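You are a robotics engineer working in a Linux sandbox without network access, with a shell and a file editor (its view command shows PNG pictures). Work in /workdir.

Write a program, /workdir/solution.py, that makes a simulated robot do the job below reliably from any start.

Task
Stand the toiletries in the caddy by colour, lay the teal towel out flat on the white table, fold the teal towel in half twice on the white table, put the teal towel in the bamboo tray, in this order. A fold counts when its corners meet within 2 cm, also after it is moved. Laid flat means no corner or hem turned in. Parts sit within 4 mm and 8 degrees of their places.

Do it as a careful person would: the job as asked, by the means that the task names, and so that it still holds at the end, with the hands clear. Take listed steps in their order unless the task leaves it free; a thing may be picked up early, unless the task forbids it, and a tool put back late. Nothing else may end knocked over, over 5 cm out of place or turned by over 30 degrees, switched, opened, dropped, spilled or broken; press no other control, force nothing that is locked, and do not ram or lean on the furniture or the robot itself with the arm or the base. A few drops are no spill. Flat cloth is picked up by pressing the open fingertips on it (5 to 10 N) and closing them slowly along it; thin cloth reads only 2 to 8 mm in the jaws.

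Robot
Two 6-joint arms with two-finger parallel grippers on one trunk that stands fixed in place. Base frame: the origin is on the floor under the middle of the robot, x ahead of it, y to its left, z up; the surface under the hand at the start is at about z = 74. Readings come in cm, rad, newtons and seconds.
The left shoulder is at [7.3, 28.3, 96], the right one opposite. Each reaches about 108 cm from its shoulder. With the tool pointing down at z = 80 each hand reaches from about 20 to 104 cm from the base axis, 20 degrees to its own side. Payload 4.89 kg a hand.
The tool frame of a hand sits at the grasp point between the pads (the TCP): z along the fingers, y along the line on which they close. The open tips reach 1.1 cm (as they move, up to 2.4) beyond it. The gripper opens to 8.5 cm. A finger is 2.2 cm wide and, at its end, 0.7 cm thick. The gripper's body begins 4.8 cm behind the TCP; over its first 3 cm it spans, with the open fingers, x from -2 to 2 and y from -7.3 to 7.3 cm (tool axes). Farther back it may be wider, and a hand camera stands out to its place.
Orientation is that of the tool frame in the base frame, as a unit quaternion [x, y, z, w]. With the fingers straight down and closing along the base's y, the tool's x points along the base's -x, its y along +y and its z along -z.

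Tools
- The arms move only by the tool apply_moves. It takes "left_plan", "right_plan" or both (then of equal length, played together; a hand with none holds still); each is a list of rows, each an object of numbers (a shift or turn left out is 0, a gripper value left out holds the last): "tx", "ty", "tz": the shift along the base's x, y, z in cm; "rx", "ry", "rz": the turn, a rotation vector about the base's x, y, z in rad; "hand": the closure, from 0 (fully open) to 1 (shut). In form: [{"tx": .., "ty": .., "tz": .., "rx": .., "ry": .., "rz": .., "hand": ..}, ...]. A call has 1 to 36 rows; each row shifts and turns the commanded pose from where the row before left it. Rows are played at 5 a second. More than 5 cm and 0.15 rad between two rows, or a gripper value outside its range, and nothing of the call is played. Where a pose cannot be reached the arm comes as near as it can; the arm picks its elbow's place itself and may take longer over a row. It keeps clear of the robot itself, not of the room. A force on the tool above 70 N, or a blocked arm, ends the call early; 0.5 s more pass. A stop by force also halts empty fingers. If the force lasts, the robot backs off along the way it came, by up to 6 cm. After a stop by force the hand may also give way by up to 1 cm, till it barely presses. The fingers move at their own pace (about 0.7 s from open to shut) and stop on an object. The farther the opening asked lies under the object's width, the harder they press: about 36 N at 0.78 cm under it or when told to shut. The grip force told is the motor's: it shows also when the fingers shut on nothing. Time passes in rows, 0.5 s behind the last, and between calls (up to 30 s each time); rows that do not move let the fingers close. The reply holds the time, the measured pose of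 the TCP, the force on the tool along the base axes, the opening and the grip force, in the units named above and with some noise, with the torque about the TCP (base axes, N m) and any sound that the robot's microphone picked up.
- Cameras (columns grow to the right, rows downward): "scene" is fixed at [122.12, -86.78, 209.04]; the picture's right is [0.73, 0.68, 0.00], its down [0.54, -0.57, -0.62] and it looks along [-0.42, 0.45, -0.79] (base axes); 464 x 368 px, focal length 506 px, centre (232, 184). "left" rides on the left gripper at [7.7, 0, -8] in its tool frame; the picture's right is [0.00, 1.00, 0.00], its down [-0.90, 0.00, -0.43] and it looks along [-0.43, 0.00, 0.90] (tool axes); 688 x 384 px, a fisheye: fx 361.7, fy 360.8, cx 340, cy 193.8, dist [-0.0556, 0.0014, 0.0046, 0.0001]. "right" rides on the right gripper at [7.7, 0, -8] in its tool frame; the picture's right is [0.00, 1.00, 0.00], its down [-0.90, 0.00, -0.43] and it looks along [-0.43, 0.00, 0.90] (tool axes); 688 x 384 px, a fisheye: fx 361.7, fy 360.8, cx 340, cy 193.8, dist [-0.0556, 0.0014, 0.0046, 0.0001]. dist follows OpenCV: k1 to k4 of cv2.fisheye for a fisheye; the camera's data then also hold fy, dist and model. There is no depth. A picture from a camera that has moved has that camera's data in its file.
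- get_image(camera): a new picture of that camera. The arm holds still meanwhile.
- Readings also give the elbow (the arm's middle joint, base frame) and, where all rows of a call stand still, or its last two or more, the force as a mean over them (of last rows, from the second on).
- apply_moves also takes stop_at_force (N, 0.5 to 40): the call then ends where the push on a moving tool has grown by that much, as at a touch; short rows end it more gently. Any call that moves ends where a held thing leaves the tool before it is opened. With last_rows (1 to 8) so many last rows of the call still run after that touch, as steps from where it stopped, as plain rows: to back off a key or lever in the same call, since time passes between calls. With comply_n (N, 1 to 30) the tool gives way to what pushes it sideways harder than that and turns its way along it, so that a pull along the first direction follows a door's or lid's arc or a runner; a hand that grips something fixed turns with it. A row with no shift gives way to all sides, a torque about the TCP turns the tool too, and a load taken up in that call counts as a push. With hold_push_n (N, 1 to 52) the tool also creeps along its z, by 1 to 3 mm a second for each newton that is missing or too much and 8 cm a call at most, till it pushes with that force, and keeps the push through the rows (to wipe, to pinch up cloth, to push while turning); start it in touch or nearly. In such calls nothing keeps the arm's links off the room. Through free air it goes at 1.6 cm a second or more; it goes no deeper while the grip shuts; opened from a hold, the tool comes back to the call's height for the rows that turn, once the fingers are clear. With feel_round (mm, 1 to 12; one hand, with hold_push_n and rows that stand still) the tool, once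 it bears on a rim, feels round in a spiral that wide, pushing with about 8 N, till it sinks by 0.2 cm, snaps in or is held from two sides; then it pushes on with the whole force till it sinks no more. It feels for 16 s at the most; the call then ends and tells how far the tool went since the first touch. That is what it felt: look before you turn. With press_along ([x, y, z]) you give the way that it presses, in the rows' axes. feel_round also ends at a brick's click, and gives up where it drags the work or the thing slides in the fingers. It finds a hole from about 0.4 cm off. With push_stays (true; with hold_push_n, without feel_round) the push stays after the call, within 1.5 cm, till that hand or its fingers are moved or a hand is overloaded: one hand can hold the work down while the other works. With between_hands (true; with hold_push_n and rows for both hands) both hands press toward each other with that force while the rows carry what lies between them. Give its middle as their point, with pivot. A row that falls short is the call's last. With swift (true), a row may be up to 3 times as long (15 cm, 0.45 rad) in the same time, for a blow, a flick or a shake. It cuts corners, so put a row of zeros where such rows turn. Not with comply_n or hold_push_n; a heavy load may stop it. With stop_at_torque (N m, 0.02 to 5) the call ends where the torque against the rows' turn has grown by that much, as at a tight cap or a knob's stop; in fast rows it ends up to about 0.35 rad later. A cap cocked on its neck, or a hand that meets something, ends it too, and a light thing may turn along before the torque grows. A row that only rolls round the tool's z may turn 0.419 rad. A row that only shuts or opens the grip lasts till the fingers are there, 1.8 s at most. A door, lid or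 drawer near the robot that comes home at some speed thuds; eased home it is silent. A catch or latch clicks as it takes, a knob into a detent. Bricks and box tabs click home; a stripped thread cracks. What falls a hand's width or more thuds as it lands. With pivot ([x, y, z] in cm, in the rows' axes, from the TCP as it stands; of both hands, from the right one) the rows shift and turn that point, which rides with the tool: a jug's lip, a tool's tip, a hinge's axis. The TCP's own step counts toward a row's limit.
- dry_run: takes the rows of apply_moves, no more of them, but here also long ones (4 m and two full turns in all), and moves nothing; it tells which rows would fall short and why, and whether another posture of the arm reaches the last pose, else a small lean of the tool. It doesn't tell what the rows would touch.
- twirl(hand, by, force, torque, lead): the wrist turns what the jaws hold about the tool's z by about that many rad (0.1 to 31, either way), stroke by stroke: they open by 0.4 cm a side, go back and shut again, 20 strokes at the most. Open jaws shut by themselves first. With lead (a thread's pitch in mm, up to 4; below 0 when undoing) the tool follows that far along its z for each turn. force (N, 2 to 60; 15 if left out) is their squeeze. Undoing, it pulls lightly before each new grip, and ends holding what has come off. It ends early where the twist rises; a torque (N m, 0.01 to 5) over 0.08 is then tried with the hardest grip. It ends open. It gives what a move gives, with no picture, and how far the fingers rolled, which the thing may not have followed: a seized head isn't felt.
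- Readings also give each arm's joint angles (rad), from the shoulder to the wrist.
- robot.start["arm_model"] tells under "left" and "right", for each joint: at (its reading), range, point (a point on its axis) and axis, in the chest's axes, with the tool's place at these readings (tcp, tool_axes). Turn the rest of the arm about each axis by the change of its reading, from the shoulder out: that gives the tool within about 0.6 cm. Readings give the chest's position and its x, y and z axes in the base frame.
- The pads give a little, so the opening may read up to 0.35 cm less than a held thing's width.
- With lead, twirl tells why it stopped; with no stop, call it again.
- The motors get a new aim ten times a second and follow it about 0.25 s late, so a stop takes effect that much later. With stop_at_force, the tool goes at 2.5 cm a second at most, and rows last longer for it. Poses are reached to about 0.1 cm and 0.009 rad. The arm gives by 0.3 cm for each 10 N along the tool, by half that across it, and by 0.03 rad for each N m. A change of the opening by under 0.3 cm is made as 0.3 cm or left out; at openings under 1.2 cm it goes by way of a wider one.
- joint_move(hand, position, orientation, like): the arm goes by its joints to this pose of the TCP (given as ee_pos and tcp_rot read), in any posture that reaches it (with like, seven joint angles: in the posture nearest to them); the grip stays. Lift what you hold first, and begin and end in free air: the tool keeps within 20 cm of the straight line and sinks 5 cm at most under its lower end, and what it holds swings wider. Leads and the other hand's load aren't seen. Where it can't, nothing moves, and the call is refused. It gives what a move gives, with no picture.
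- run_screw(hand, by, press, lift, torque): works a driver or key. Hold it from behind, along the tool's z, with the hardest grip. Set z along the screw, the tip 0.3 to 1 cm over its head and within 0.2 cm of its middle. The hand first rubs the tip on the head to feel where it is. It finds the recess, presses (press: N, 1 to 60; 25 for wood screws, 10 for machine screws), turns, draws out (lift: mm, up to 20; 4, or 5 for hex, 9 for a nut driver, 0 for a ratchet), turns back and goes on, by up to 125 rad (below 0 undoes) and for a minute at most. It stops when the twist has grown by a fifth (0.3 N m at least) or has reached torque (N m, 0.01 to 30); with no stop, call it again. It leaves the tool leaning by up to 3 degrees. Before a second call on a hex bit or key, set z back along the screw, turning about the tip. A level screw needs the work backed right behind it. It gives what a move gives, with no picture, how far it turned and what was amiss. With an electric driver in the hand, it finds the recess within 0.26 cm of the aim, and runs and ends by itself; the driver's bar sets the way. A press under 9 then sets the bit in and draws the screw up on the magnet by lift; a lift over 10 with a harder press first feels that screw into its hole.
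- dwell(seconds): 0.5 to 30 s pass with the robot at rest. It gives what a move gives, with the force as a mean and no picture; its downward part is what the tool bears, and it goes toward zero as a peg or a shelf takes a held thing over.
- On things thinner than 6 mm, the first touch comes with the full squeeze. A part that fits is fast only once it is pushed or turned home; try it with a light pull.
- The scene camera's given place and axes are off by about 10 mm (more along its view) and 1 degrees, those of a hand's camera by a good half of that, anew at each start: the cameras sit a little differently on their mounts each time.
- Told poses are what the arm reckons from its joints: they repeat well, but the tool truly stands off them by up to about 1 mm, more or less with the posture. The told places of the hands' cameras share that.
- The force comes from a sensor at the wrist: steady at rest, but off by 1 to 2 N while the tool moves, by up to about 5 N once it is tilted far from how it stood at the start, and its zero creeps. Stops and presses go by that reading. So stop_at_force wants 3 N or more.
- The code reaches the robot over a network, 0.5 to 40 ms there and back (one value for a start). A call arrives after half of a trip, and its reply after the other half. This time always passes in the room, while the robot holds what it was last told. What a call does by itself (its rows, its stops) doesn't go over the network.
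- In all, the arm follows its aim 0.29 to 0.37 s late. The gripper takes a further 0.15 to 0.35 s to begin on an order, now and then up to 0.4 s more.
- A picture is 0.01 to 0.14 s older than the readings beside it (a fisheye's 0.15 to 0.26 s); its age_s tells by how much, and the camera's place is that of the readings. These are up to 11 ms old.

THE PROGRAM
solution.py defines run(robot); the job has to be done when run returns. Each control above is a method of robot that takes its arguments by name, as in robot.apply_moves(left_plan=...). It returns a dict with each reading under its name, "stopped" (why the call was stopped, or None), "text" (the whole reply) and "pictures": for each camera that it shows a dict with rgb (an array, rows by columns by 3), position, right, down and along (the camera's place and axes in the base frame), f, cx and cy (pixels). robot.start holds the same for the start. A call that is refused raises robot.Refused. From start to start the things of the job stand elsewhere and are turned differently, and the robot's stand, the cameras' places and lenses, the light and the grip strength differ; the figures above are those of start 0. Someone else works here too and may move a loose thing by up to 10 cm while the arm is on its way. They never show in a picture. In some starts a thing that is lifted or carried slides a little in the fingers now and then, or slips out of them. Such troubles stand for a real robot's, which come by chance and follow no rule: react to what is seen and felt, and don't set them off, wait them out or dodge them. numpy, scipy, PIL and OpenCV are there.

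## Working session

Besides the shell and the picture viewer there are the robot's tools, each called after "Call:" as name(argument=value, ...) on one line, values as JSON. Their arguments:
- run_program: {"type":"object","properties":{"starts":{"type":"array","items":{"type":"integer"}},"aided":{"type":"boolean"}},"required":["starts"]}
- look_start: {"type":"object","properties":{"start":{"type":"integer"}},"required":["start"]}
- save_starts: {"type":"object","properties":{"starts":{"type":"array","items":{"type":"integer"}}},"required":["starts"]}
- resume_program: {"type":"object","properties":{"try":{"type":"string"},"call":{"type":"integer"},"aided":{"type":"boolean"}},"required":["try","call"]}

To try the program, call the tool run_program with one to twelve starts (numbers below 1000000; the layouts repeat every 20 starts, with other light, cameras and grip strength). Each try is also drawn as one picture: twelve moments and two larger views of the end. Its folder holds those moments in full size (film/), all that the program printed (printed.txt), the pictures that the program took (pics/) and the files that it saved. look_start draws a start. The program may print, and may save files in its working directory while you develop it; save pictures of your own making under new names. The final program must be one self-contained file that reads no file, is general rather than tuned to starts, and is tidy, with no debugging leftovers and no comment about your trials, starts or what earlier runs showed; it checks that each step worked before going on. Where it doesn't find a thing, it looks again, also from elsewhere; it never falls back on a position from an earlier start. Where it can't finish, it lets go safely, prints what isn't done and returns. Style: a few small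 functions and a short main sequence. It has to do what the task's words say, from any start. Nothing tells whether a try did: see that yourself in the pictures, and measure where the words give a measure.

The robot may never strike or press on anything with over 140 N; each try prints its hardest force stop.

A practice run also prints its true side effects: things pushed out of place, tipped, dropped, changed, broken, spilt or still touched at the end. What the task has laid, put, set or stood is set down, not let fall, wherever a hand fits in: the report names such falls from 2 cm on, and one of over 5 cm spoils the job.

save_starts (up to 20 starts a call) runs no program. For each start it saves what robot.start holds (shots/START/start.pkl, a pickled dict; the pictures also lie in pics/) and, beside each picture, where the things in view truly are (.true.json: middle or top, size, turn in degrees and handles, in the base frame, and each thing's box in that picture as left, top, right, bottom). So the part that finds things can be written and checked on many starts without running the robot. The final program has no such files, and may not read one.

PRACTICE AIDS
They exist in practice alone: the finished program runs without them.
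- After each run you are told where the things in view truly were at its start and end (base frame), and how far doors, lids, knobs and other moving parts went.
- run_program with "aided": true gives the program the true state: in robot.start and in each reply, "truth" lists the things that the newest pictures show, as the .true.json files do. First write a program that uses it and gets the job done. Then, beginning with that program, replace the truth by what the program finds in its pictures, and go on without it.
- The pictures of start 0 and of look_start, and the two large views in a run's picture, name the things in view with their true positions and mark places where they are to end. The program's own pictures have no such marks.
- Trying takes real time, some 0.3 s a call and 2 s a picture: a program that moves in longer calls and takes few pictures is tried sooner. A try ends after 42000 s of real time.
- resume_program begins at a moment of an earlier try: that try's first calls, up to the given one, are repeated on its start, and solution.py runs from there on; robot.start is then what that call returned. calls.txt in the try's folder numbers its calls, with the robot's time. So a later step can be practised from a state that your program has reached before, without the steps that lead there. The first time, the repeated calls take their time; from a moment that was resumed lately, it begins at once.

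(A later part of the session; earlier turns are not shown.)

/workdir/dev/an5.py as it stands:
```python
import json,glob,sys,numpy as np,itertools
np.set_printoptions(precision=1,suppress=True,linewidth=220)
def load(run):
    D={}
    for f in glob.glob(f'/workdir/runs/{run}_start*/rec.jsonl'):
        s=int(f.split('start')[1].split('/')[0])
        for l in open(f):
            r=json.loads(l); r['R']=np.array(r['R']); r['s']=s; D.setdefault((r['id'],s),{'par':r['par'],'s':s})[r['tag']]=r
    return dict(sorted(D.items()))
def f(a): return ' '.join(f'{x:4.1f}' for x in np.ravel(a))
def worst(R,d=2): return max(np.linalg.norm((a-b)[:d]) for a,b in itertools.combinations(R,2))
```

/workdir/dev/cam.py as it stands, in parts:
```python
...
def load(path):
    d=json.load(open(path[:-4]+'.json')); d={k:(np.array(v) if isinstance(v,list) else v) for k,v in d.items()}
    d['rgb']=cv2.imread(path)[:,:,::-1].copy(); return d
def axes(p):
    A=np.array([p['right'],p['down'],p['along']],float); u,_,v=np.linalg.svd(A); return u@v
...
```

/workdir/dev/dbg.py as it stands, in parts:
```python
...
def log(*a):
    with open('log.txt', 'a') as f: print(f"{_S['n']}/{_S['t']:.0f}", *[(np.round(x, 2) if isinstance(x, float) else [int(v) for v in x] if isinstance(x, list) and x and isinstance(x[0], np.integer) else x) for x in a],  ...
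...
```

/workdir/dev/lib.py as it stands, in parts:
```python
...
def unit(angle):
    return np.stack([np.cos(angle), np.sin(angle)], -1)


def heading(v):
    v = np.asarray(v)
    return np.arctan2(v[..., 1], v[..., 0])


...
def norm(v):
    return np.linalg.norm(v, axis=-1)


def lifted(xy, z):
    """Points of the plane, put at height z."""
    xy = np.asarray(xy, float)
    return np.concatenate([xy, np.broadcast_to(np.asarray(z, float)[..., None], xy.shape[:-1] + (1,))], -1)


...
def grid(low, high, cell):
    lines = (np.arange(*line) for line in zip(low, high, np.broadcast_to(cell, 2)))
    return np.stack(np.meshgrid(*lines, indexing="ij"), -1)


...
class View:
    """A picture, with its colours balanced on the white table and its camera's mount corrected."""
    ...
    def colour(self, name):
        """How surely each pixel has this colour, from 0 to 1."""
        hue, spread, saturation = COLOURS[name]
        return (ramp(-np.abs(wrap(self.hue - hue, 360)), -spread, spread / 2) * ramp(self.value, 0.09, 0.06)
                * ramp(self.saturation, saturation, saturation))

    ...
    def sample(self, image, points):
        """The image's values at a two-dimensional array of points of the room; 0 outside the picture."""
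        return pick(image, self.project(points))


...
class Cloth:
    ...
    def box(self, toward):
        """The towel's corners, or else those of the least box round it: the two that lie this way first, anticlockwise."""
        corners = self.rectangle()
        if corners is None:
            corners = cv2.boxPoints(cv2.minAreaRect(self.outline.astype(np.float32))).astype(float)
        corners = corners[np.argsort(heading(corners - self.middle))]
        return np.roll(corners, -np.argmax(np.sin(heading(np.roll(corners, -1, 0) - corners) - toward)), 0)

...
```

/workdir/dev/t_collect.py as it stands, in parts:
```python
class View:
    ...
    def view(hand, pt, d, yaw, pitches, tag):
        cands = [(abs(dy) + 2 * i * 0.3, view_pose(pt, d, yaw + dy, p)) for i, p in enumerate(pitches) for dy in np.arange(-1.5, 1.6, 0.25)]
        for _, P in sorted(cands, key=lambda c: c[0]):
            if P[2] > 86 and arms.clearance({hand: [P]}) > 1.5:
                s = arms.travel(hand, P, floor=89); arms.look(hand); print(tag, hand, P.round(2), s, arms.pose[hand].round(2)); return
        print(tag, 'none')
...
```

```bash
cd /workdir; cat dev/fold9.py; echo ------; cat dev/main_r4.py; echo ------; cat dev/res.py; echo -----; cat dev/q.py; echo ------; cat dev/br.sh dev/build.sh; echo -----; cat dev/track.py; echo -----; cat dev/main_x8.py; echo -----; cat dev/head.py dev/dbg.py; head -c 600 dev/caddies.py
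```

```text
def fold_over(arms, cloth, toward, P, stage):
    a, b, c, d = cloth.box(toward + np.pi)
    depth, along, over = P['d'], unit(heading(b - a)), unit(heading(c + d - a - b))
    shares = np.array([0, 0.03, 0.25, 0.45, 0.55, 0.75, 0.9, 1]); skew = P['skew'] * unit(toward_robot(toward))
    lines = [(first + aside + depth * over, last + aside + skew - (depth - P['shift']) * over)
             for first, last, aside in ((a, d, P['inset'] * along), (b, c, -P['inset'] * along))]
    heights = LOW + P['z'] * shares + P['slope'] * np.minimum(shares, 1 - shares) * norm(lines[0][0] - lines[0][1]) + 1.5 * (shares > 0) * (shares < 0.4)
    for roll in (P['roll'], 0.65, 0.5):
        rolls = np.interp(shares, [0, 0.5, 1], [-SCOOP_ROLL, 0.1, roll])
        grips = [variants(p + np.outer(shares, q - p), heights, heading(over) + np.pi / 2, rolls) for p, q in lines]
        for ways in assign(arms, grips, 4.0)[:1]:
            if stage == 1:
                C = towel_truth()[:, :2] - cloth.middle; h = heading(over)
                _X.update(order=sorted(range(4), key=lambda k: (C[k] @ along > 0, C[k] @ over < 0)), u=h, v=np.sign(np.sin(toward_robot(h) - h)), on='1'); _X['o1'] = _X['order']; rec('1before', roll=roll, over=h)
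            else: TRACK(2, cloth.middle, heading(over), roll)
            hands = sorted(ways, key=lambda h: norm(ways[h][0, :2] - towel_truth()[:, :2].mean(0)))
            if scoop(arms, cloth, {hand: way[0] for hand, way in ways.items()}, depth, P['gap']):
                DEBUG(arms, "pinched", hands)
                arms.move({hand: way[1:] for hand, way in ways.items()}, step=1.6)
                DEBUG(arms, "down", hands)
                release(arms, BOTH, P['open'], P['rise'] * UP)
            return
    raise Trouble("there is no room for the fold")
------
_rec = rec
def rec(tag, **more):
    _rec(tag, **more); C = towel_truth()[_X['order']]; R = np.c_[turned(C[:, :2] - C[0, :2], -_X['u']) * [1, _X['v']], C[:, 2] - 74]
    print(tag, 'c0', g1(C[0, :2]), 'x', g1(R[1:, 0]), 'y', g1(R[1:, 1]), 'z', g1(R[:, 2]), 'w', g1(more.get('w', [])), 'g', g1(more.get('g', [])), more.get('roll', ''))
def run(robot):
    arms = resumed(robot); cloth = see_towel(arms)
    fold_over(arms, cloth, T1, P1, 1); cloth = see_towel(arms); rec('1done')
    views(arms, cloth, '1', (1,))
    if not P2: return views(arms, cloth, '1a', (2,), slice(0, 2))
    fold_over(arms, cloth, toward_robot(T1), P2, 2); cloth = see_towel(arms); rec('2done')
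    if not P3: return views(arms, cloth, '2', (2,))
    Q.update(P3); put_in_tray(arms, cloth, T1 + np.pi, toward_robot(T1)); cloth = see_towel(arms); rec('3done'); views(arms, cloth, '3', (2,))
if not P1:
    def run(robot):
        arms = resumed(robot); cloth = see_towel(arms); C = towel_truth(); _X.update(order=list(np.argsort(C[:, 2])), u=np.pi, v=1); rec('2done')
        Q.update(P3); put_in_tray(arms, cloth, T1 + np.pi, toward_robot(T1)); arms.grip(BOTH, [OPEN]); arms.look(RIGHT); cloth.middle = arms.room.tray[:2]; views(arms, cloth, '3', (2,)); rec('3done')
------

def resumed(robot):
    room = Room(); arms = Arms(robot, room); robot.get_image(camera='scene')
    tb = np.array([65.0, -5.0]); room.low, room.high = tb - [34, 59], tb + [34, 59]
    set_caddy(room, np.array([45.3, 37.3, 1.5533430342749532])); room.posts['vase'] = np.array([[*(tb + [25, 45]), 7, 89.5]])
    room.tray = np.r_[tb + [-15, -37.5], 0]; room.posts['tray'] = tray_posts(room.tray)
    for k in SIZES: remember(room, k, seat(room, k))
    arms.mount = {h: np.array(v) for h, v in {'right': [0.16, 0.02, -0.49, 0.0047, 0.0058, 0.004], 'left': [-0.37, -0.49, 1.7, 0.0037, 0.0054, -0.0037]}.items()}
    return arms

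-----
T1 = -1.57
P1 = None
P3 = dict(d3=7.0, gap3=0.0, aside=2.0, roll3=0.0, open3=7.0, slide3=0.4, z3=1.8)
------
sh dev/build.sh dev/caddies.py dev/head.py dev/res.py dev/track.py dev/fold9.py dev/q.py dev/main_r4.py dev/dbg.py; python -m py_compile solution.py
#!/bin/sh
# usage: build.sh [extra files]  -> solution.py ; also dev/lib.py (sources only)
cd /workdir; cat src/*.py > dev/lib.py; cat src/*.py "$@" > solution.py
-----
def g1(a): return ' '.join(f'{v:.1f}' for v in np.ravel(a))
def TRACK(stage, centre, a, b, **more):
    if 'teal towel' not in _S['T']: return
    C = towel_truth()[:, :2] - centre
    if stage == 1:
        _X.update(order=sorted(range(4), key=lambda k: (C[k] @ unit(a + np.pi / 2) > 0, C[k] @ unit(a) < 0)), u=b + np.pi, v=np.sign(np.sin(toward_robot(b) - b - np.pi)), on='1', crease=b); _X['o1'] = _X['order']; rec('1before', turn=b - a, crease=b, **more)
    elif stage == 2:
        o = _X.get('o1', [0, 1, 2, 3])
        if C[o[0]] @ unit(a) < 0: o = o[2:] + o[:2]
        _X.update(order=[o[0], o[1], o[3], o[2]], u=a, v=np.sign(unit(a + np.pi / 2) @ C.mean(0)), on='2'); rec('2before', roll=b, mid=centre)
    elif stage == 3: _X['on'] = '3'; rec('3before', pitch=b)
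    else: _X['u'] += a
def views(arms, cloth, tag, which=(0, 1, 2), corners=slice(0, 4)):
    C = towel_truth()[_X['order']]; c = C[corners].mean(0); hand = LEFT if c[1] > 3 else RIGHT; yaw = heading(cloth.middle - c[:2])
    arms.travel({h: ASIDE[h] for h in BOTH if h != hand})
    for k, (p, yaw, pitch, distance) in enumerate(((c, 0, LOOK_DOWN, 24), (lifted(cloth.middle, 75), 0, LOOK_DOWN, 32), (c, wrap(yaw), -0.35, 22))):
        if k in which: keep(arms, arms.inspect(hand, p, distance, yaw, pitch, floor=80), hand, f'{tag}view{k}')
def pat(arms, cloth, crease, over, force):
    c = max(cloth.box(0), key=lambda c: c @ (unit(over) - unit(crease))); p = c - 1.9 * unit(over) + 2.0 * unit(crease)
    for ways in assign(arms, [variants(p, (LOW + 1, HOVER), over)], 2.0)[:1]:
        (hand, way), = ways.items()
        arms.travel({h: way[1] if h == hand else ASIDE[h] for h in BOTH}, floor=HOVER + 3, width=1.5)
        arms.move({hand: [at_height(way[0], TABLE_Z + 5)]}); arms.move({hand: [at_height(way[0], TABLE_Z + 0.8)]}, step=0.3, stop_at_force=force); z = arms.pose[hand][2]
        arms.robot.dwell(seconds=1.0); arms.move({hand: [way[1]]}, step=1.0); arms.look(hand); rec('2pat', z=z - 74)
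-----
N = 60
def params(i):
    pick = lambda j, opts: opts[np.random.default_rng(j + 100 * (i // 12)).permutation(12)[i % 12] % len(opts)]
    d2 = pick(5, (3.2, 4.0, 5.0))
    d3, aside = pick(8, ((7.0, 2.5), (7.0, 4.0), (7.0, 0.0), (5.5, 2.5)))
    return dict(shift1=pick(1, (0.0, 0.45, 0.7)), skew=0, pre=pick(2, (0.8, 1.05, 1.05)), slant=0, d2=d2, gap2=pick(3, (1.2, 1.2, 0.9)), shift2=pick(6, (0.9, 1.4)), inset2=pick(7, (2.0, 2.8)), open2=pick(11, (3.0, 3.8)),
                d3=d3, gap3=pick(9, (0.0, 1.25)), aside=aside, roll3=pick(12, (0.5, 0.8)), pat=pick(10, (0, 0, 8)))
def cycle(arms, i):
    let_go_at = np.zeros((0, 2)); P = params(i); Q.update(P); _X.update(on=False, id=i, par=P); log('PAR', i, P); room = arms.room
    for tries in range(16):
        cloth = see_towel(arms); r = cloth.rectangle(); log('SEEN', _S['T']['teal towel']['lies_open'], None if r is None else sides(r))
        if r is not None and (np.sort(sides(r)) > np.repeat(TOWEL, 2) - 1.0 - 0.8 * (tries > 3)).all(): break
        let_go_at = spread(arms, cloth, let_go_at, tries)
    else: return
    _X['order'] = [0, 1, 2, 3]; rec('0done', box=sides(r).round(1), tries=tries)
    def done(f):
        cloth = see_towel(arms); rec(f'{f}done', area=round(cloth.area), box=cloth.box(_X['u']), rect=cloth.rectangle() is not None, z=cloth.z); np.save(f'o_{i}_{f}.npy', cloth.outline)
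        return cloth, towel_truth()[_X['order']][:, :2]
    crease = fold_once(arms, cloth); cloth, C = done(1); over = toward_robot(crease)
    views(arms, cloth, '1', (1,))
    if max(norm(C[0] - C[1]), norm(C[2] - C[3])) > 3: return
    fold_twice(arms, cloth, crease); cloth, C = done(2)
    if np.ptp(C, axis=0).max() > 8: return
    if P['pat']: pat(arms, cloth, crease, over, P['pat'])
    views(arms, cloth, '2')
    tray = find_tray(room, [arms.inspect(RIGHT, lifted(room.tray[:2], TABLE_Z), 40)]); room.tray = room.tray if tray is None else tray
    put_in_tray(arms, cloth, crease, over); cloth, C = done(3); views(arms, cloth, '3')
def run(robot):
    if 'resumed' in globals(): return cycle(resumed(robot), CYCLE)
    arms = Arms(robot, Room()); room = arms.room
    survey(arms); n = which()
    try: stand_toiletries(arms)
    except Trouble as e: log('TROUBLE', e)
    room.posts.pop("towel", None)
    for k in range(N // 12):
        try: cycle(arms, (n + 8) % 20 % 12 + 12 * k)
        except Exception as e: log('TROUBLE', _tb.format_exc()); release(arms, BOTH)
        if _time.time() - _S['t0'] > 7500: break
-----
import json, pickle, gzip
def which():
    c = _S['T']['caddy']['centre']
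    return int(np.argmin([norm(np.subtract(c[:2], p)) for p in _CADDIES]))
_X = {'on': False, 'u': 0.0, 'v': 1, 'order': [0, 1, 2, 3], 'id': '', 'par': {}}
def rec(tag, **more):
    t = _S['T']['teal towel']; C = towel_truth()[_X['order']]
    R = np.c_[turned(C[:, :2] - C[0, :2], -_X['u']) * [1, _X['v']], C[:, 2] - 74]
    log(tag, R.round(1).tolist(), t['lies_open'], t['top_z'], more or '')
    with open('rec.jsonl', 'a') as f: print(json.dumps(dict(id=_X['id'], call=_S['n'], tag=tag.strip(), R=R.round(2).tolist(), C=C.tolist(), u=float(_X['u']), open=t['lies_open'], top=t['top_z'], par=_X['par'], **more), default=lambda x: np.asarray(x).tolist()), file=f)
def keep(arms, view, hand, tag):
    with gzip.open(f"v_{_X['id']}_{tag}.pkz", 'wb') as f: pickle.dump(dict(pic=view.picture, mount=arms.mount[hand], C=towel_truth()[_X['order']], pose=dict(arms.pose), tray=arms.room.tray), f)
def DEBUG(arms, tag, hands, **more):
    if _X['on']:
        v = arms.look(hands[0], 0.5); rec(_X['on'] + tag.strip(), w=[arms.width(h) for h in hands], g=[arms.reply[h + '_grip_force'] for h in hands], pose=[arms.pose[h].round(2) for h in hands], **more); keep(arms, v, hands[0], _X['on'] + tag.strip())
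def box(cloth):
    r = cloth.rectangle()
    if r is None: r = cv2.boxPoints(cv2.minAreaRect(cloth.outline.astype(np.float32))).astype(float)
    return r
def frame_of(corners, length):
    k = min(range(2), key=lambda k: abs(sides(corners)[[k, k + 2]].mean() - length))
    a, b, c, d = np.roll(corners, -k, 0)
    return (a + d) / 2, (b + c) / 2, (a + b) / 2, (c + d) / 2
def run_in(room, across):
    way = room.tray[2] + np.pi / 2 * across
    return way + np.pi * (unit(way) @ (room.tray[:2] - (room.low + room.high) / 2) < 0)
def close_ups(arms, cloth, f):
    C = towel_truth()[_X['order']]; c = C[:2 if f == 1 else 4].mean(0); hand = LEFT if c[1] > 0 else RIGHT; yaw = heading(cloth.middle - c[:2])
    arms.travel({h: ASIDE[h] for h in BOTH if h != hand})
    for k, (turn, pitch, distance) in enumerate(((0, -0.4, 24), (0, 0.3, 22))[:1 if f == 1 else 2]):
        keep(arms, arms.inspect(hand, c, distance, wrap(yaw + turn), pitch, floor=80), hand, f'{f}close{k}')


# ---- dev only
import time as _time, traceback as _tb
np.set_printoptions(precision=2, suppress=True, linewidth=220)
_NAMES = {'teal': 'shampoo miniature', 'orange': 'shower gel miniature', 'purple': 'lotion miniature', 'yellow': 'after-sun miniature', 'pink': 'wrapped soap'}
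_S = {'T': {}, 't': 0, 'n': 0, 't0': _time.time(), 'pic': 0}
class _Spy:
    def __init__(s, r):
        s._r = r; s.start = r.start; s.Refused = r.Refused; s._note(r.start)
    def _note(s, rep):
        if isinstance(rep, dict):
            _S['t'] = rep.get('time', _S['t'])
            for t in rep.get('truth') or []: _S['T'].setdefault(t['name'], {}).update(t)
    def __getattr__(s, k):
        f = getattr(s._r, k)
        def g(*a, **kw):
            rep = f(*a, **kw); _S['n'] += 1; s._note(rep)
            if k == 'apply_moves' and rep.get('stopped') and 'stop_at_force' not in kw: log('!! stopped', rep['stopped'])
            return rep
        return g
def log(*a):
    with open('log.txt', 'a') as f: print(f"{_S['n']}/{_S['t']:.0f}", *[(np.round(x, 2) if isinstance(x, float) else [int(v) for v in x] if isinstance(x, list) and x and isinstance(x[0], np.integer) else x) for x in a], file=f)
def caddy_error(c):
    t = _S['T'].get('caddy')
    return t and np.r_[c[:2] - t['centre'][:2], np.degrees(wrap(c[2] - np.radians(t['yaw'])))]
def item_error(it):
    t = _S['T'].get(_NAMES[it.name])
    return t and (str(np.round(it.middle() - t['centre'], 2)) + (f" tilt{t['tilt']}" if t['tilt'] else ''))
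def truth_offset(name):
    t, c = _S['T'].get(_NAMES[name]), _S['T'].get('caddy')
    return t and c and (np.r_[turned(np.subtract(t['centre'][:2], c['centre'][:2]), -np.radians(c['yaw'])) - [PLACES[name], 0], t['foot_top_z'][0] - 74], t['tilt'], (t['yaw'] - c['yaw']) % 180 if name == 'pink' else '')
def towel_truth():
    t = _S['T'].get('teal towel')
    return t and np.array(t['own_corners'])
_run = run
def run(robot):
    try: _run(_Spy(robot))
    except Exception: log(_tb.format_exc()); print('EXC', _tb.format_exc()[-300:])
    log('wall', round(_time.time() - _S['t0']))

_CADDIES = [[53.5, 26.5], [34.2, 19.7], [44.2, 20.3], [31.3, 33.1], [41.0, 23.0], [35.0, 43.9], [43.4, 41.5], [29.0, 18.0], [35.8, 46.2], [35.2, 35.1], [32.8, 34.5], [51.3, 38.1], [41.6, 44.9], [37.6, 19.9], [38.6, 25.8], [35.9, 23.6], [41.8, 47.5], [39.9, 25.9], [45.3, 37.3], [36.2, 18.3]]
```

```bash
cd /workdir; cat dev/vw.py; ls runs | tail -20; ls runs/031_start52 | head -80; python - <<'E'
import json,glob
f=glob.glob('shots/0/pics/*scene*.true.json')[0]
d=json.load(open(f))
for t in (d if isinstance(d,list) else d.get('things',d)):
    if 'towel' in str(t.get('name','')): print(t)
E
```

```text
import sys,gzip,pickle,glob,numpy as np,cv2
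sys.path.insert(0,'/workdir/dev')
import lib
run=sys.argv[1]; out=[]
for a in sys.argv[2:]:
    if a.isdigit(): run=a; continue
    p=glob.glob(f'/workdir/runs/{run}_start*/v_{a}.pkz')[0]; d=pickle.load(gzip.open(p)); v=lib.View(d['pic'],d['mount'])
    im=np.ascontiguousarray(d['pic']['rgb'][...,::-1])
    for k,c in enumerate(v.project(d['C'])): cv2.circle(im,tuple(int(x) for x in c),3,[(0,0,255),(0,200,255),(0,255,0),(255,0,255)][k],1)
    cv2.putText(im,a,(50,20),0,.6,(0,0,255),2); out.append(im)
while len(out)%2: out.append(out[0]*0)
cv2.imwrite('/workdir/dev/m.png',np.vstack([np.hstack(out[i:i+2]) for i in range(0,len(out),2)]))
025_start38
026_start38
027_start38
028_start38
029_start38
030_start38
031_start52
031_start53
031_start54
031_start55
031_start56
031_start57
031_start58
031_start59
031_start60
031_start61
031_start62
031_start63
032_start38
033_start38
calls.txt
film
film.png
log.txt
o_12_1.npy
o_12_2.npy
o_12_3.npy
o_24_1.npy
o_24_2.npy
o_36_1.npy
o_36_2.npy
pics
printed.txt
rec.jsonl
solution.py
v_12_1down.pkz
v_12_1up.pkz
v_12_1view1.pkz
v_12_2down.pkz
v_12_2pinched.pkz
v_12_2view0.pkz
v_12_2view1.pkz
v_12_2view2.pkz
v_12_3down.pkz
v_12_3pinched.pkz
v_12_3up.pkz
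v_12_3view0.pkz
v_12_3view1.pkz
v_12_3view2.pkz
v_24_1down.pkz
v_24_1up.pkz
v_24_1view1.pkz
v_24_2down.pkz
v_24_2pinched.pkz
v_36_1down.pkz
v_36_1up.pkz
v_36_1view1.pkz
v_36_2down.pkz
v_36_2pinched.pkz
{'name': 'teal towel', 'centre': [53.4, -20.9, 76.0], 'corners': [[62.3, -14.1, 75.2], [47.6, -11.0, 74.5], [45.0, -33.8, 74.7], [53.5, -34.4, 74.3]], 'top_z': 79.2, 'own_corners': [[47.6, -11.0, 74.5], [45.4, -21.9, 74.6], [45.0, -33.8, 74.7], [49.4, -13.0, 79.0]], 'lies_open': 0.28, 'box': [180, 184, 261, 239]}
```

```bash
cd /workdir; cat dev/an8.py; python dev/an8.py 031 3 | cut -c1-230 | head -40
```

```text
import sys; sys.path.insert(0,'/workdir/dev')
from an5 import *
D=load(sys.argv[1]); what=sys.argv[2]
def g(a): return ' '.join(f'{x:.1f}' for x in np.ravel(a))
def b1(r): R=r['R']; return g((R[1]-R[0])[:2])+'|'+g((R[3]-R[2])[:2])
def b2(r): R=r['R']; return g(R[1:,0])+'|'+g(R[1:,1])
L=[]
for (i,s),d in D.items():
    P=d['par']; k=lambda *a: [P[x] for x in a]
    if what=='1' and '1down' in d: L.append((k('shift1','pre'),i,'ex',d['1before']['extra'],'w',g(d['1up']['w']),b1(d['1down']),'END',b1(d['1done'])))
    if what=='2' and '2down' in d:
        b=d['2before']['R']; pre=g([b[1,0]-b[0,0],b[1,1]-b[0,1],b[2,1]-b[3,1]])
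        L.append((k('d2','gap2','shift2','inset2','open2'),i,d['2before']['roll'],'g',g(d['2pinched']['g']),'pre',pre,'END',b2(d['2done']),'z',g(d['2done']['R'][2:,2]),'W',g(worst(d['2done']['R'])),*(['PAT',b2(d['2pat'])] if '2pat' in d else [])))
    if what=='3' and '3done' in d: L.append((k('d3','aside','gap3','roll3'),i,*(['w',g(d['3pinched']['w']),g(d['3down']['w'])] if '3down' in d else []),b2(d['3before']),'END',b2(d['3done']),'z',g(d['3done']['R'][:,2]),'W',g([worst(d['3before']['R']),worst(d['3done']['R'])])))
for l in sorted(L): print(*l)
if what=='1': print([d['0done']['tries'] for d in D.values() if '0done' in d])
[5.5, 2.5, 0.0, 0.8] 1 w 1.4 1.1 -1.1 0.8 -1.6|0.3 -1.3 0.3 END -0.8 1.7 -1.2|0.8 -0.6 1.2 z 0.8 1.4 2.1 2.8 W 2.9 3.4
[5.5, 2.5, 1.25, 0.5] 7 w 1.3 1.3 2.3 1.1 1.0|-1.7 -1.2 -2.0 END 3.0 2.1 2.1|14.9 14.7 14.4 z 0.9 0.8 1.4 2.2 W 2.8 15.2
[5.5, 2.5, 1.25, 0.5] 13 w 1.5 1.4 -0.5 0.9 -1.8|0.0 -0.5 -0.2 END -0.3 1.3 -1.5|0.3 -0.1 0.4 z 0.8 1.3 1.9 3.0 W 2.7 2.8
[5.5, 2.5, 1.25, 0.5] 20 w 1.4 1.3 0.6 2.2 1.0|0.2 0.0 -1.4 END -0.4 0.4 -1.1|3.3 3.4 2.8 z 0.8 0.8 1.3 2.0 W 2.2 3.4
[5.5, 2.5, 1.25, 0.8] 28 w 1.6 1.3 0.6 0.2 -1.6|1.2 0.3 -0.6 END 1.0 0.6 -1.0|1.2 1.0 0.3 z 0.8 0.8 1.5 3.3 W 2.8 2.1
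[5.5, 2.5, 1.25, 0.8] 42 w 1.5 1.4 -0.1 1.6 -0.5|0.9 0.3 -0.3 END -0.1 1.4 -0.9|0.9 1.0 0.8 z 0.8 1.2 1.7 2.9 W 2.2 2.3
[5.5, 2.5, 1.25, 0.8] 54 w 1.4 1.4 1.0 0.6 -0.5|-1.1 -1.6 -1.1 END 1.3 0.9 -0.5|0.4 -0.0 0.9 z 0.8 2.5 3.4 4.1 W 1.7 1.9
[7.0, 0.0, 0.0, 0.5] 12 w 1.5 1.2 0.1 0.1 -2.7|0.8 0.4 -0.3 END 0.3 0.3 -2.1|0.5 0.3 -0.5 z 0.8 1.4 2.3 2.7 W 3.0 2.6
[7.0, 0.0, 0.0, 0.5] 14 w 1.5 1.3 0.1 0.6 -1.4|0.7 -0.5 -1.0 END 0.8 1.4 -0.2|-0.5 -0.4 -0.4 z 0.8 0.8 3.3 3.6 W 2.2 1.6
[7.0, 0.0, 0.0, 0.5] 35 w 1.5 1.1 -0.4 0.3 -1.6|0.9 1.2 0.6 END 0.1 1.5 -0.7|0.9 0.8 1.2 z 0.8 1.3 1.3 2.6 W 2.0 2.2
[7.0, 0.0, 0.0, 0.8] 26 w 1.4 1.3 1.8 0.6 -0.2|-2.3 -1.6 -1.8 END 2.0 0.5 -0.7|-1.8 -0.6 0.1 z 1.1 1.4 1.7 2.2 W 3.0 3.3
[7.0, 0.0, 0.0, 0.8] 30 w 1.4 1.3 -0.1 0.4 -2.9|0.5 0.2 -0.7 END -0.1 0.4 -2.9|3.0 3.2 2.9 z 0.8 0.8 1.3 2.1 W 3.4 4.1
[7.0, 0.0, 1.25, 0.8] 5 w 1.7 1.5 0.2 1.2 -0.4|0.8 0.5 -0.4 END -0.1 1.0 -0.4|2.0 3.0 2.8 z 0.8 0.8 0.9 1.5 W 1.8 3.2
[7.0, 0.0, 1.25, 0.8] 6 w 1.6 1.4 0.6 0.6 -0.7|0.6 0.8 -0.7 END 1.1 1.6 0.2|-0.0 1.2 0.4 z 0.8 0.8 2.2 3.6 W 1.9 2.1
[7.0, 2.5, 0.0, 0.5] 2 w 1.6 1.1 -1.7 1.2 -2.4|0.6 -1.5 0.7 END -2.8 0.5 -4.0|1.1 -0.8 1.5 z 0.8 1.5 1.4 1.7 W 4.2 5.1
[7.0, 2.5, 0.0, 0.8] 3 w 1.6 1.4 0.4 1.2 -0.3|0.5 -0.0 -0.9 END -0.2 1.2 -0.5|5.5 6.0 5.3 z 0.8 0.8 1.6 2.5 W 1.8 6.1
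[7.0, 2.5, 1.25, 0.5] 11 w 1.6 1.4 0.5 2.2 1.1|0.9 0.7 -1.2 END 0.7 2.1 1.1|2.6 2.7 1.7 z 0.8 0.8 1.3 3.3 W 2.3 3.4
[7.0, 2.5, 1.25, 0.5] 40 w 1.6 1.4 -0.0 1.1 -0.6|0.8 -0.8 -1.7 END 0.3 2.1 -0.0|0.8 -0.4 -0.4 z 0.8 1.3 2.1 3.2 W 2.6 2.2
[7.0, 2.5, 1.25, 0.8] 15 w 1.6 1.5 0.6 1.8 0.4|0.2 -0.7 -1.7 END 0.8 1.8 0.3|1.0 0.7 0.1 z 0.8 1.2 1.8 3.5 W 1.9 1.9
[7.0, 2.5, 1.25, 0.8] 18 w 1.9 1.5 -0.1 1.5 -0.7|0.0 -0.2 -0.7 END 0.1 1.3 -1.0|0.3 0.7 0.8 z 0.8 1.3 1.9 2.6 W 2.2 2.3
[7.0, 2.5, 1.25, 0.8] 19 w 1.5 1.4 -0.2 0.4 -2.1|-1.3 -3.1 0.1 END 0.1 1.0 -2.0|-1.7 -3.0 0.6 z 1.2 1.3 2.5 1.7 W 4.1 4.8
[7.0, 2.5, 1.25, 0.8] 27 w 1.6 1.5 0.3 1.3 -0.5|1.2 0.5 -0.3 END 0.6 1.3 -0.6|0.9 0.8 0.6 z 0.8 1.2 1.8 2.8 W 1.9 1.9
[7.0, 2.5, 1.25, 0.8] 52 w 1.6 1.4 -0.6 0.9 -5.0|1.1 0.8 -0.4 END -0.2 1.4 -4.6|1.4 1.2 1.2 z 0.8 0.8 1.7 2.6 W 6.0 6.0
[7.0, 4.0, 0.0, 0.5] 9 w 1.8 1.4 0.5 1.7 -0.5|-0.1 -0.5 -0.8 END 0.5 1.0 -1.1|2.6 3.3 3.2 z 0.8 0.9 2.6 3.0 W 2.2 3.5
[7.0, 4.0, 0.0, 0.5] 55 w 1.4 1.3 -0.1 0.4 -1.5|-0.4 0.6 0.4 END -0.0 -0.2 -2.3|0.3 1.7 1.5 z 0.8 1.4 1.7 2.4 W 1.9 2.7
[7.0, 4.0, 0.0, 0.8] 8 w 1.4 1.1 0.5 1.7 -3.3|0.6 0.6 0.2 END -0.2 0.7 -4.8|1.1 2.0 2.2 z 0.8 1.0 1.0 2.0 W 5.0 5.5
[7.0, 4.0, 1.25, 0.5] 4 w 1.7 1.5 -0.7 1.3 -1.3|1.3 0.4 -0.4 END -0.3 1.2 -1.7|1.3 0.8 0.6 z 0.8 0.8 1.8 3.0 W 2.7 2.9
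[7.0, 4.0, 1.25, 0.5] 32 w 1.5 1.4 0.3 0.2 -2.5|-0.6 -0.6 -0.2 END 0.2 -0.3 -3.4|0.6 0.8 1.0 z 0.8 1.4 1.9 2.2 W 2.8 3.6
[7.0, 4.0, 1.25, 0.8] 17 w 1.6 1.4 -0.4 0.7 -1.4|1.0 0.0 -0.4 END -0.7 0.9 -1.1|5.7 5.2 5.1 z 0.8 0.8 1.6 2.7 W 2.2 5.8
[7.0, 4.0, 1.25, 0.8] 31 w 1.4 1.3 -0.3 1.4 -0.4|0.8 -0.3 -1.0 END -1.8 0.8 -1.1|14.1 14.6 13.8 z 1.3 0.9 1.1 2.1 W 2.0 14.6
[7.0, 4.0, 1.25, 0.8] 47 w 1.7 1.5 0.0 0.3 -2.5|0.2 0.2 0.0 END -0.1 -0.2 -3.5|0.8 1.1 1.1 z 0.8 1.3 1.8 2.3 W 2.8 3.6
```

```bash
cd /workdir; python dev/vw.py 031 27_3view0 27_3view2 18_3view0 18_3view2 4_2view0 4_2view2
```

```text
(no output)
```

View /workdir/dev/m.png

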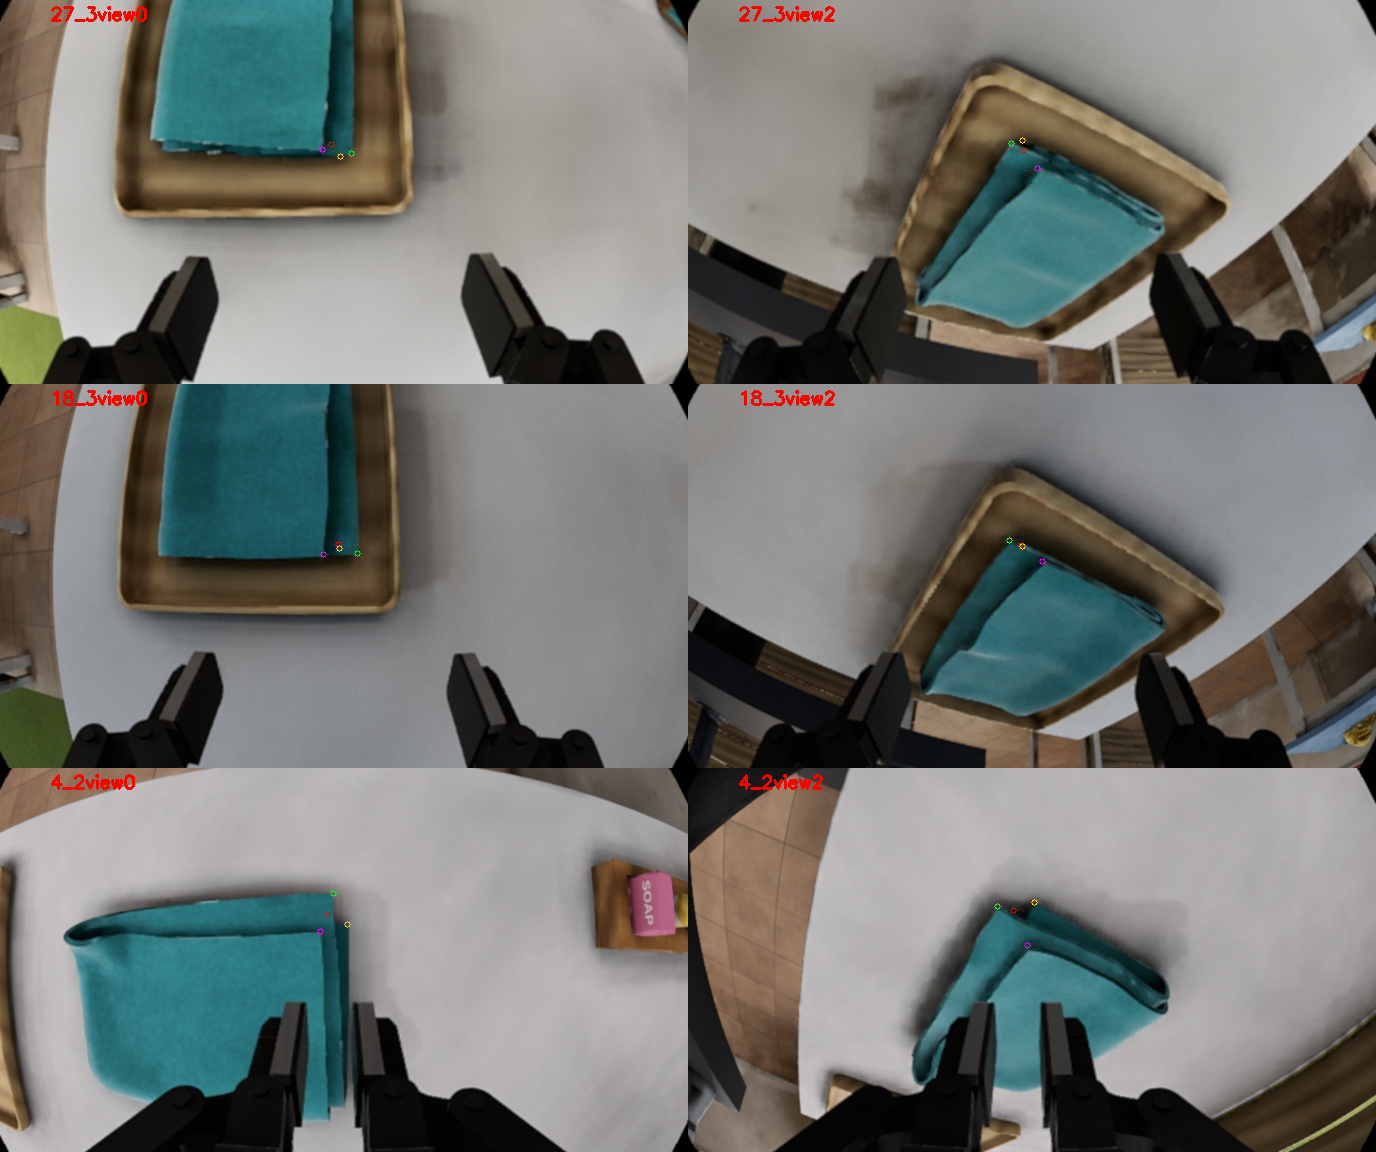

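```bash
cd /workdir; cat dev/an5.py; cat > dev/t_11.py <<'E'
import sys,gzip,pickle,glob; sys.path.insert(0,'/workdir/dev')
from an5 import load
from lib import *
run=sys.argv[1]; D=load(run); tiles=[]
for (i,s),d in sorted(D.items()):
  for f in sys.argv[2]:
    p=glob.glob(f'/workdir/runs/{run}_start*/v_{i}_{f}view{0 if f!="1" else 1}.pkz')
    if not p: continue
    k=pickle.load(gzip.open(p[0])); view=View(k['pic'],k['mount']); C=k['C']; r=d[f+'done']; box=np.array(r['box'])
    if f=='1': C=C[:2]
    j=norm(box-C[:,:2].mean(0)).argmin(); c=box[j]; ax=np.array([unit(heading(c-box[j-1])),unit(heading(c-box[j-3]))])
    if abs(ax[0]@unit(r['u']))<0.7: ax=ax[::-1]
    g=grid([-8,-8],[2,2],0.05); z=C[:,2].max()
    P=lifted(c+g@ax,z); im=np.stack([view.sample(k['pic']['rgb'][...,n],P) for n in (2,1,0)],-1); im=np.clip(im*1.3,0,255).astype(np.uint8).copy()
    for n,q in enumerate((C[:,:2]-c)@np.linalg.inv(ax)): cv2.circle(im,tuple(int((x+8)/0.05) for x in q[::-1]),3,[(0,0,255),(0,200,255),(0,255,0),(255,0,255)][n],1)
    cv2.putText(im,f'{i}_{f}',(5,15),0,.5,(0,0,255),1); tiles.append(im)
while len(tiles)%8: tiles.append(tiles[0]*0)
cv2.imwrite('dev/m.png',np.vstack([np.hstack(tiles[i:i+8]) for i in range(0,len(tiles),8)]))
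E
python dev/t_11.py 031 3
```

```text
import json,glob,sys,numpy as np,itertools
np.set_printoptions(precision=1,suppress=True,linewidth=220)
def load(run):
    D={}
    for f in glob.glob(f'/workdir/runs/{run}_start*/rec.jsonl'):
        s=int(f.split('start')[1].split('/')[0])
        for l in open(f):
            r=json.loads(l); r['R']=np.array(r['R']); r['s']=s; D.setdefault((r['id'],s),{'par':r['par'],'s':s})[r['tag']]=r
    return dict(sorted(D.items()))
def f(a): return ' '.join(f'{x:4.1f}' for x in np.ravel(a))
def worst(R,d=2): return max(np.linalg.norm((a-b)[:d]) for a,b in itertools.combinations(R,2))
```

View /workdir/dev/m.png

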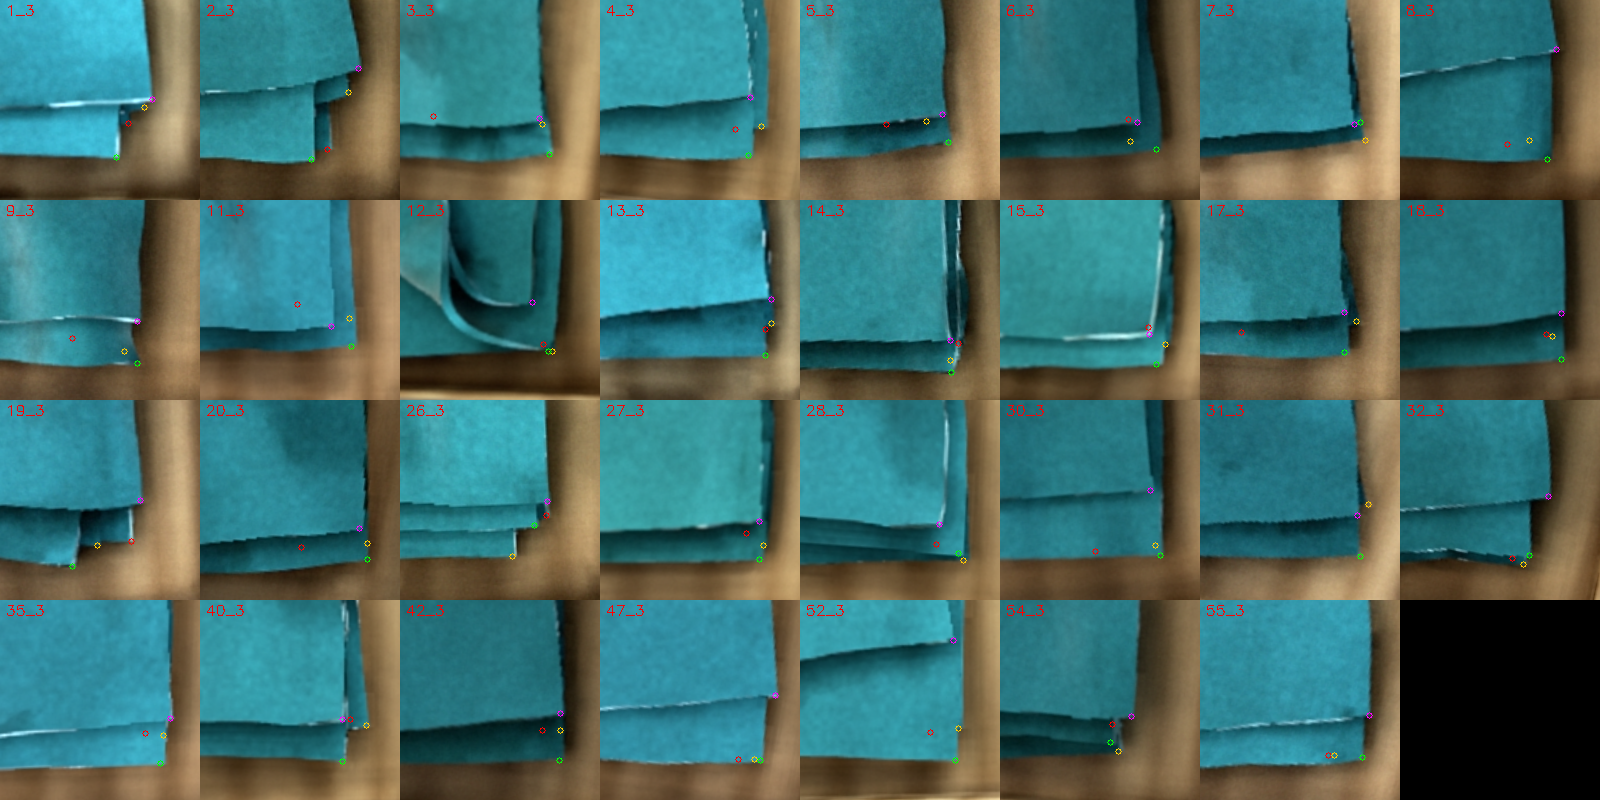

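```bash
cd /workdir; cat > dev/tc.py <<'E'
from lib import *
def top_corner(view, corner, axes, z, thr=0.018):
    """Where the top layer ends, near this corner of the outline: at the first sharp fall in brightness along both axes."""
    shade = np.log(view.value + 0.02) + view.colour("teal") * (view.colour("teal") < 2) * 0
    teal = cv2.morphologyEx(view.colour("teal").astype(np.float32), cv2.MORPH_CLOSE, np.ones((7, 7)))
    shade = np.log(view.value * teal + 0.05)
    steps, slants, lines = grid([-6, -5.5], [1.5, -1.9], [0.05, 0.25]), np.linspace(-0.25, 0.25, 11), []
    for out, side in (axes, axes[::-1]):
        points = np.array([corner + steps @ [out, side + slant * out] for slant in slants])
        falls = -ndimage.gaussian_filter1d([view.sample(shade, lifted(p, z)) for p in points], 1.2, 1, order=1)
        falls = np.median(np.minimum(falls, 0.1), 2) * 0.5 + 0.5 * np.minimum(falls, 0.1).mean(2)
        first = np.argmax(falls.max(0) > thr)
        k, j = np.unravel_index(falls[:, first:first + 20].argmax(), falls[:, first:first + 20].shape)
        lines.append((steps[first + j, 0, 0], slants[k], falls[k, first + j]))
    (x, a, s), (y, b, t) = lines
    return corner + np.linalg.solve([[1, -a], [-b, 1]], [x, y]) @ axes, s, t
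def top_corner(view, corner, axes, z, thr=0.018):
    teal = cv2.morphologyEx(view.colour("teal").astype(np.float32), cv2.MORPH_CLOSE, np.ones((7, 7)))
    shade = np.log(view.value * teal + 0.05)
    steps, slants, lines = grid([-6, -1.75], [1.5, 1.8], [0.05, 0.25]), np.linspace(-0.25, 0.25, 11), []
    for out, side in (axes, axes[::-1]):
        bands = [view.sample(shade, lifted(corner - 3.7 * side + steps @ [out, side + slant * out], z)) for slant in slants]
        falls = -ndimage.gaussian_filter1d(np.mean(bands, 2), 1.2, order=1)
        best = falls.max(0)
        j = np.argmax((best > thr) & (best == ndimage.maximum_filter1d(best, 11)))
        lines.append((steps[j, 0, 0], slants[falls[:, j].argmax()], best[j], best[:max(j-8,1)].max()))
    (x, a, s, s0), (y, b, t, t0) = lines
    return corner + np.linalg.solve([[1, -a], [-b, 1]], [x + 3.7 * a, y + 3.7 * b]) @ axes, (s, t), (s0, t0)
E
cat > dev/t_12.py <<'E'
import sys,gzip,pickle,glob; sys.path.insert(0,'/workdir/dev')
from an5 import load,worst
from tc import *
run=sys.argv[1]; D=load(run); tiles=[]
def g(a,n=1): return ' '.join(f'{x:.{n}f}' for x in np.ravel(a))
for f in sys.argv[2]:
  for (i,s),d in sorted(D.items()):
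    p=glob.glob(f'/workdir/runs/{run}_start*/v_{i}_{f}view{0 if f!="1" else 1}.pkz')
    if not p: continue
    k=pickle.load(gzip.open(p[0])); view=View(k['pic'],k['mount']); C=k['C']; r=d[f+'done']; box=np.array(r['box'])
    if f=='1': C=C[:2]
    j=norm(box-C[:,:2].mean(0)).argmin(); c=box[j]; ax=np.array([unit(heading(c-box[j-1])),unit(heading(c-box[j-3]))])
    if abs(ax[0]@unit(r['u']))<0.7: ax=ax[::-1]
    z=74+{'1':0.9,'2':2.2,'3':2.7}[f]
    t,s1,s0=top_corner(view,c,ax,z)
    print(f,i,'err',g(ax@(t-C[-1,:2])),'dz',g(C[-1,2]-z),'peak',g(s1,3),'noise',g(s0,3),'gap',g(norm(t-c)),'W',g(worst(C)))
E
python dev/t_12.py 031 32
```

```text
3 1 err 0.1 -1.1 dz 0.1 peak 0.128 0.082 noise 0.022 0.065 gap 3.2 W 3.4
3 2 err 0.7 -2.1 dz -1.0 peak 0.094 0.111 noise 0.021 0.029 gap 4.4 W 5.1
3 3 err 0.2 0.4 dz -0.2 peak 0.183 0.556 noise 0.029 0.118 gap 2.0 W 6.1
3 4 err -0.1 0.1 dz 0.3 peak 0.169 0.054 noise 0.035 0.015 gap 3.3 W 2.9
3 5 err 0.2 0.3 dz -1.2 peak 0.248 0.510 noise 0.050 0.066 gap 2.2 W 3.2
3 6 err -0.0 0.0 dz 0.9 peak 0.205 0.114 noise 0.042 0.025 gap 2.2 W 2.1
3 7 err 0.2 0.3 dz -0.5 peak 0.234 0.440 noise 0.039 0.108 gap 1.6 W 15.2
3 8 err 0.1 -0.2 dz -0.7 peak 0.102 0.534 noise 0.029 0.064 gap 5.5 W 5.5
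3 9 err -0.0 0.1 dz 0.3 peak 0.090 0.547 noise 0.005 0.111 gap 2.2 W 3.5
3 11 err 0.1 0.1 dz 0.6 peak 0.161 0.056 noise 0.026 0.010 gap 2.1 W 3.4
3 12 err -1.2 -4.1 dz 0.0 peak 0.022 0.204 noise 0.015 0.021 gap 6.8 W 2.6
3 13 err -0.1 0.0 dz 0.3 peak 0.221 0.494 noise 0.038 0.109 gap 3.1 W 2.8
3 14 err 0.0 -0.3 dz 0.9 peak 0.228 0.189 noise 0.047 0.037 gap 1.2 W 1.6
3 15 err 0.3 0.1 dz 0.8 peak 0.121 0.159 noise 0.008 0.024 gap 1.2 W 1.9
3 17 err 0.1 0.7 dz 0.0 peak 0.213 0.464 noise 0.030 0.129 gap 2.2 W 5.8
3 18 err 0.2 0.2 dz -0.1 peak 0.216 0.516 noise 0.043 0.093 gap 2.2 W 2.3
3 19 err 0.4 -2.9 dz -1.0 peak 0.225 0.038 noise 0.038 0.033 gap 4.6 W 4.8
3 20 err 0.2 0.2 dz -0.7 peak 0.211 0.584 noise 0.034 0.089 gap 1.4 W 3.4
3 26 err 0.1 -0.6 dz -0.5 peak 0.096 0.074 noise 0.016 0.006 gap 3.1 W 3.3
3 27 err 0.1 0.5 dz 0.1 peak 0.217 0.409 noise 0.033 0.110 gap 1.8 W 1.9
3 28 err 0.2 0.0 dz 0.6 peak 0.153 0.076 noise 0.028 0.015 gap 1.8 W 2.1
3 30 err -0.0 0.6 dz -0.6 peak 0.112 0.600 noise 0.019 0.151 gap 3.5 W 4.1
3 31 err 0.1 0.1 dz -0.6 peak 0.197 0.439 noise 0.042 0.099 gap 2.1 W 14.6
3 32 err 0.2 -0.8 dz -0.5 peak 0.108 0.166 noise 0.021 0.126 gap 3.3 W 3.6
3 35 err 0.1 0.0 dz -0.1 peak 0.062 0.591 noise 0.016 0.078 gap 2.0 W 2.2
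3 40 err 0.4 -0.0 dz 0.5 peak 0.165 0.123 noise 0.038 0.012 gap 1.9 W 2.2
3 42 err 0.0 0.2 dz 0.2 peak 0.221 0.518 noise 0.052 0.096 gap 2.3 W 2.3
3 47 err 0.0 0.1 dz -0.4 peak 0.090 0.489 noise 0.011 0.219 gap 3.3 W 3.6
3 52 err -0.0 0.5 dz -0.1 peak 0.203 0.742 noise 0.017 0.101 gap 6.0 W 6.0
3 54 err 0.0 -0.6 dz 1.4 peak 0.169 0.046 noise 0.038 0.023 gap 3.0 W 1.9
3 55 err 0.3 -0.0 dz -0.3 peak 0.121 0.551 noise 0.021 0.048 gap 2.0 W 2.7
2 1 err 0.0 -1.4 dz 0.3 peak 0.167 0.032 noise 0.031 0.014 gap 3.6 W 2.9
2 2 err 0.2 -2.1 dz -0.5 peak 0.146 0.055 noise 0.027 0.011 gap 3.8 W 4.2
2 3 err 0.1 0.2 dz 0.6 peak 0.158 0.182 noise 0.061 0.038 gap 1.7 W 1.8
2 4 err 0.0 -0.1 dz 0.2 peak 0.149 0.092 noise 0.016 0.012 gap 3.2 W 2.7
2 5 err -0.0 -0.0 dz 0.4 peak 0.148 0.210 noise 0.040 0.035 gap 1.8 W 1.8
2 6 err 0.1 0.1 dz 0.6 peak 0.112 0.146 noise 0.022 0.022 gap 1.9 W 1.9
2 7 err 0.2 0.1 dz 0.9 peak 0.102 0.200 noise 0.058 0.027 gap 2.0 W 2.8
2 8 err 0.0 0.6 dz -0.1 peak 0.156 0.697 noise 0.033 0.101 gap 4.9 W 5.0
2 9 err 0.2 0.7 dz -0.2 peak 0.101 0.589 noise 0.014 0.127 gap 2.2 W 2.2
2 11 err -0.1 -0.1 dz 0.1 peak 0.106 0.127 noise 0.015 0.030 gap 2.6 W 2.3
2 12 err -0.6 -3.6 dz 0.0 peak 0.069 0.228 noise 0.020 0.011 gap 6.3 W 3.0
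2 13 err 0.0 0.3 dz 0.6 peak 0.176 0.363 noise 0.040 0.199 gap 3.3 W 2.7
2 14 err 0.0 -0.2 dz 0.6 peak 0.193 0.142 noise 0.033 0.010 gap 2.8 W 2.2
2 15 err 0.0 0.1 dz 0.7 peak 0.164 0.114 noise 0.027 0.031 gap 2.2 W 1.9
2 17 err 0.1 -0.1 dz 0.3 peak 0.159 0.168 noise 0.032 0.033 gap 2.4 W 2.2
2 18 err 0.2 0.1 dz 0.4 peak 0.136 0.157 noise 0.017 0.027 gap 1.9 W 2.2
2 19 err 0.1 0.1 dz -0.8 peak 0.204 0.528 noise 0.038 0.114 gap 1.6 W 4.1
2 20 err 0.0 0.3 dz -0.2 peak 0.151 0.077 noise 0.021 0.012 gap 1.6 W 2.2
2 26 err -0.1 -0.1 dz -0.1 peak 0.179 0.106 noise 0.041 0.042 gap 2.8 W 3.0
2 27 err -0.1 0.0 dz 0.5 peak 0.197 0.198 noise 0.050 0.033 gap 2.0 W 1.9
2 28 err 0.1 0.2 dz 0.6 peak 0.082 0.103 noise 0.020 0.021 gap 2.5 W 2.8
2 30 err -0.1 -0.3 dz -0.1 peak 0.106 0.050 noise 0.011 0.006 gap 3.6 W 3.4
2 31 err 0.0 -0.0 dz 0.5 peak 0.184 0.177 noise 0.039 0.028 gap 2.6 W 2.0
2 32 err 0.2 0.2 dz -0.2 peak 0.170 0.617 noise 0.029 0.082 gap 2.4 W 2.8
2 35 err -0.2 0.6 dz 0.3 peak 0.079 0.695 noise 0.009 0.091 gap 2.6 W 2.0
2 40 err -0.1 -0.0 dz 0.9 peak 0.123 0.142 noise 0.013 0.024 gap 3.2 W 2.6
2 42 err 0.3 0.0 dz 0.9 peak 0.103 0.146 noise 0.029 0.019 gap 1.8 W 2.2
2 47 err 0.1 0.1 dz 0.0 peak 0.108 0.660 noise 0.011 0.107 gap 2.8 W 2.8
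2 52 err -0.0 1.3 dz 0.1 peak 0.212 0.468 noise 0.061 0.136 gap 5.9 W 6.0
2 54 err 0.1 0.3 dz -0.1 peak 0.072 0.177 noise 0.009 0.025 gap 1.9 W 1.7
2 55 err 0.0 0.1 dz 0.3 peak 0.131 0.594 noise 0.029 0.076 gap 2.0 W 1.9
```

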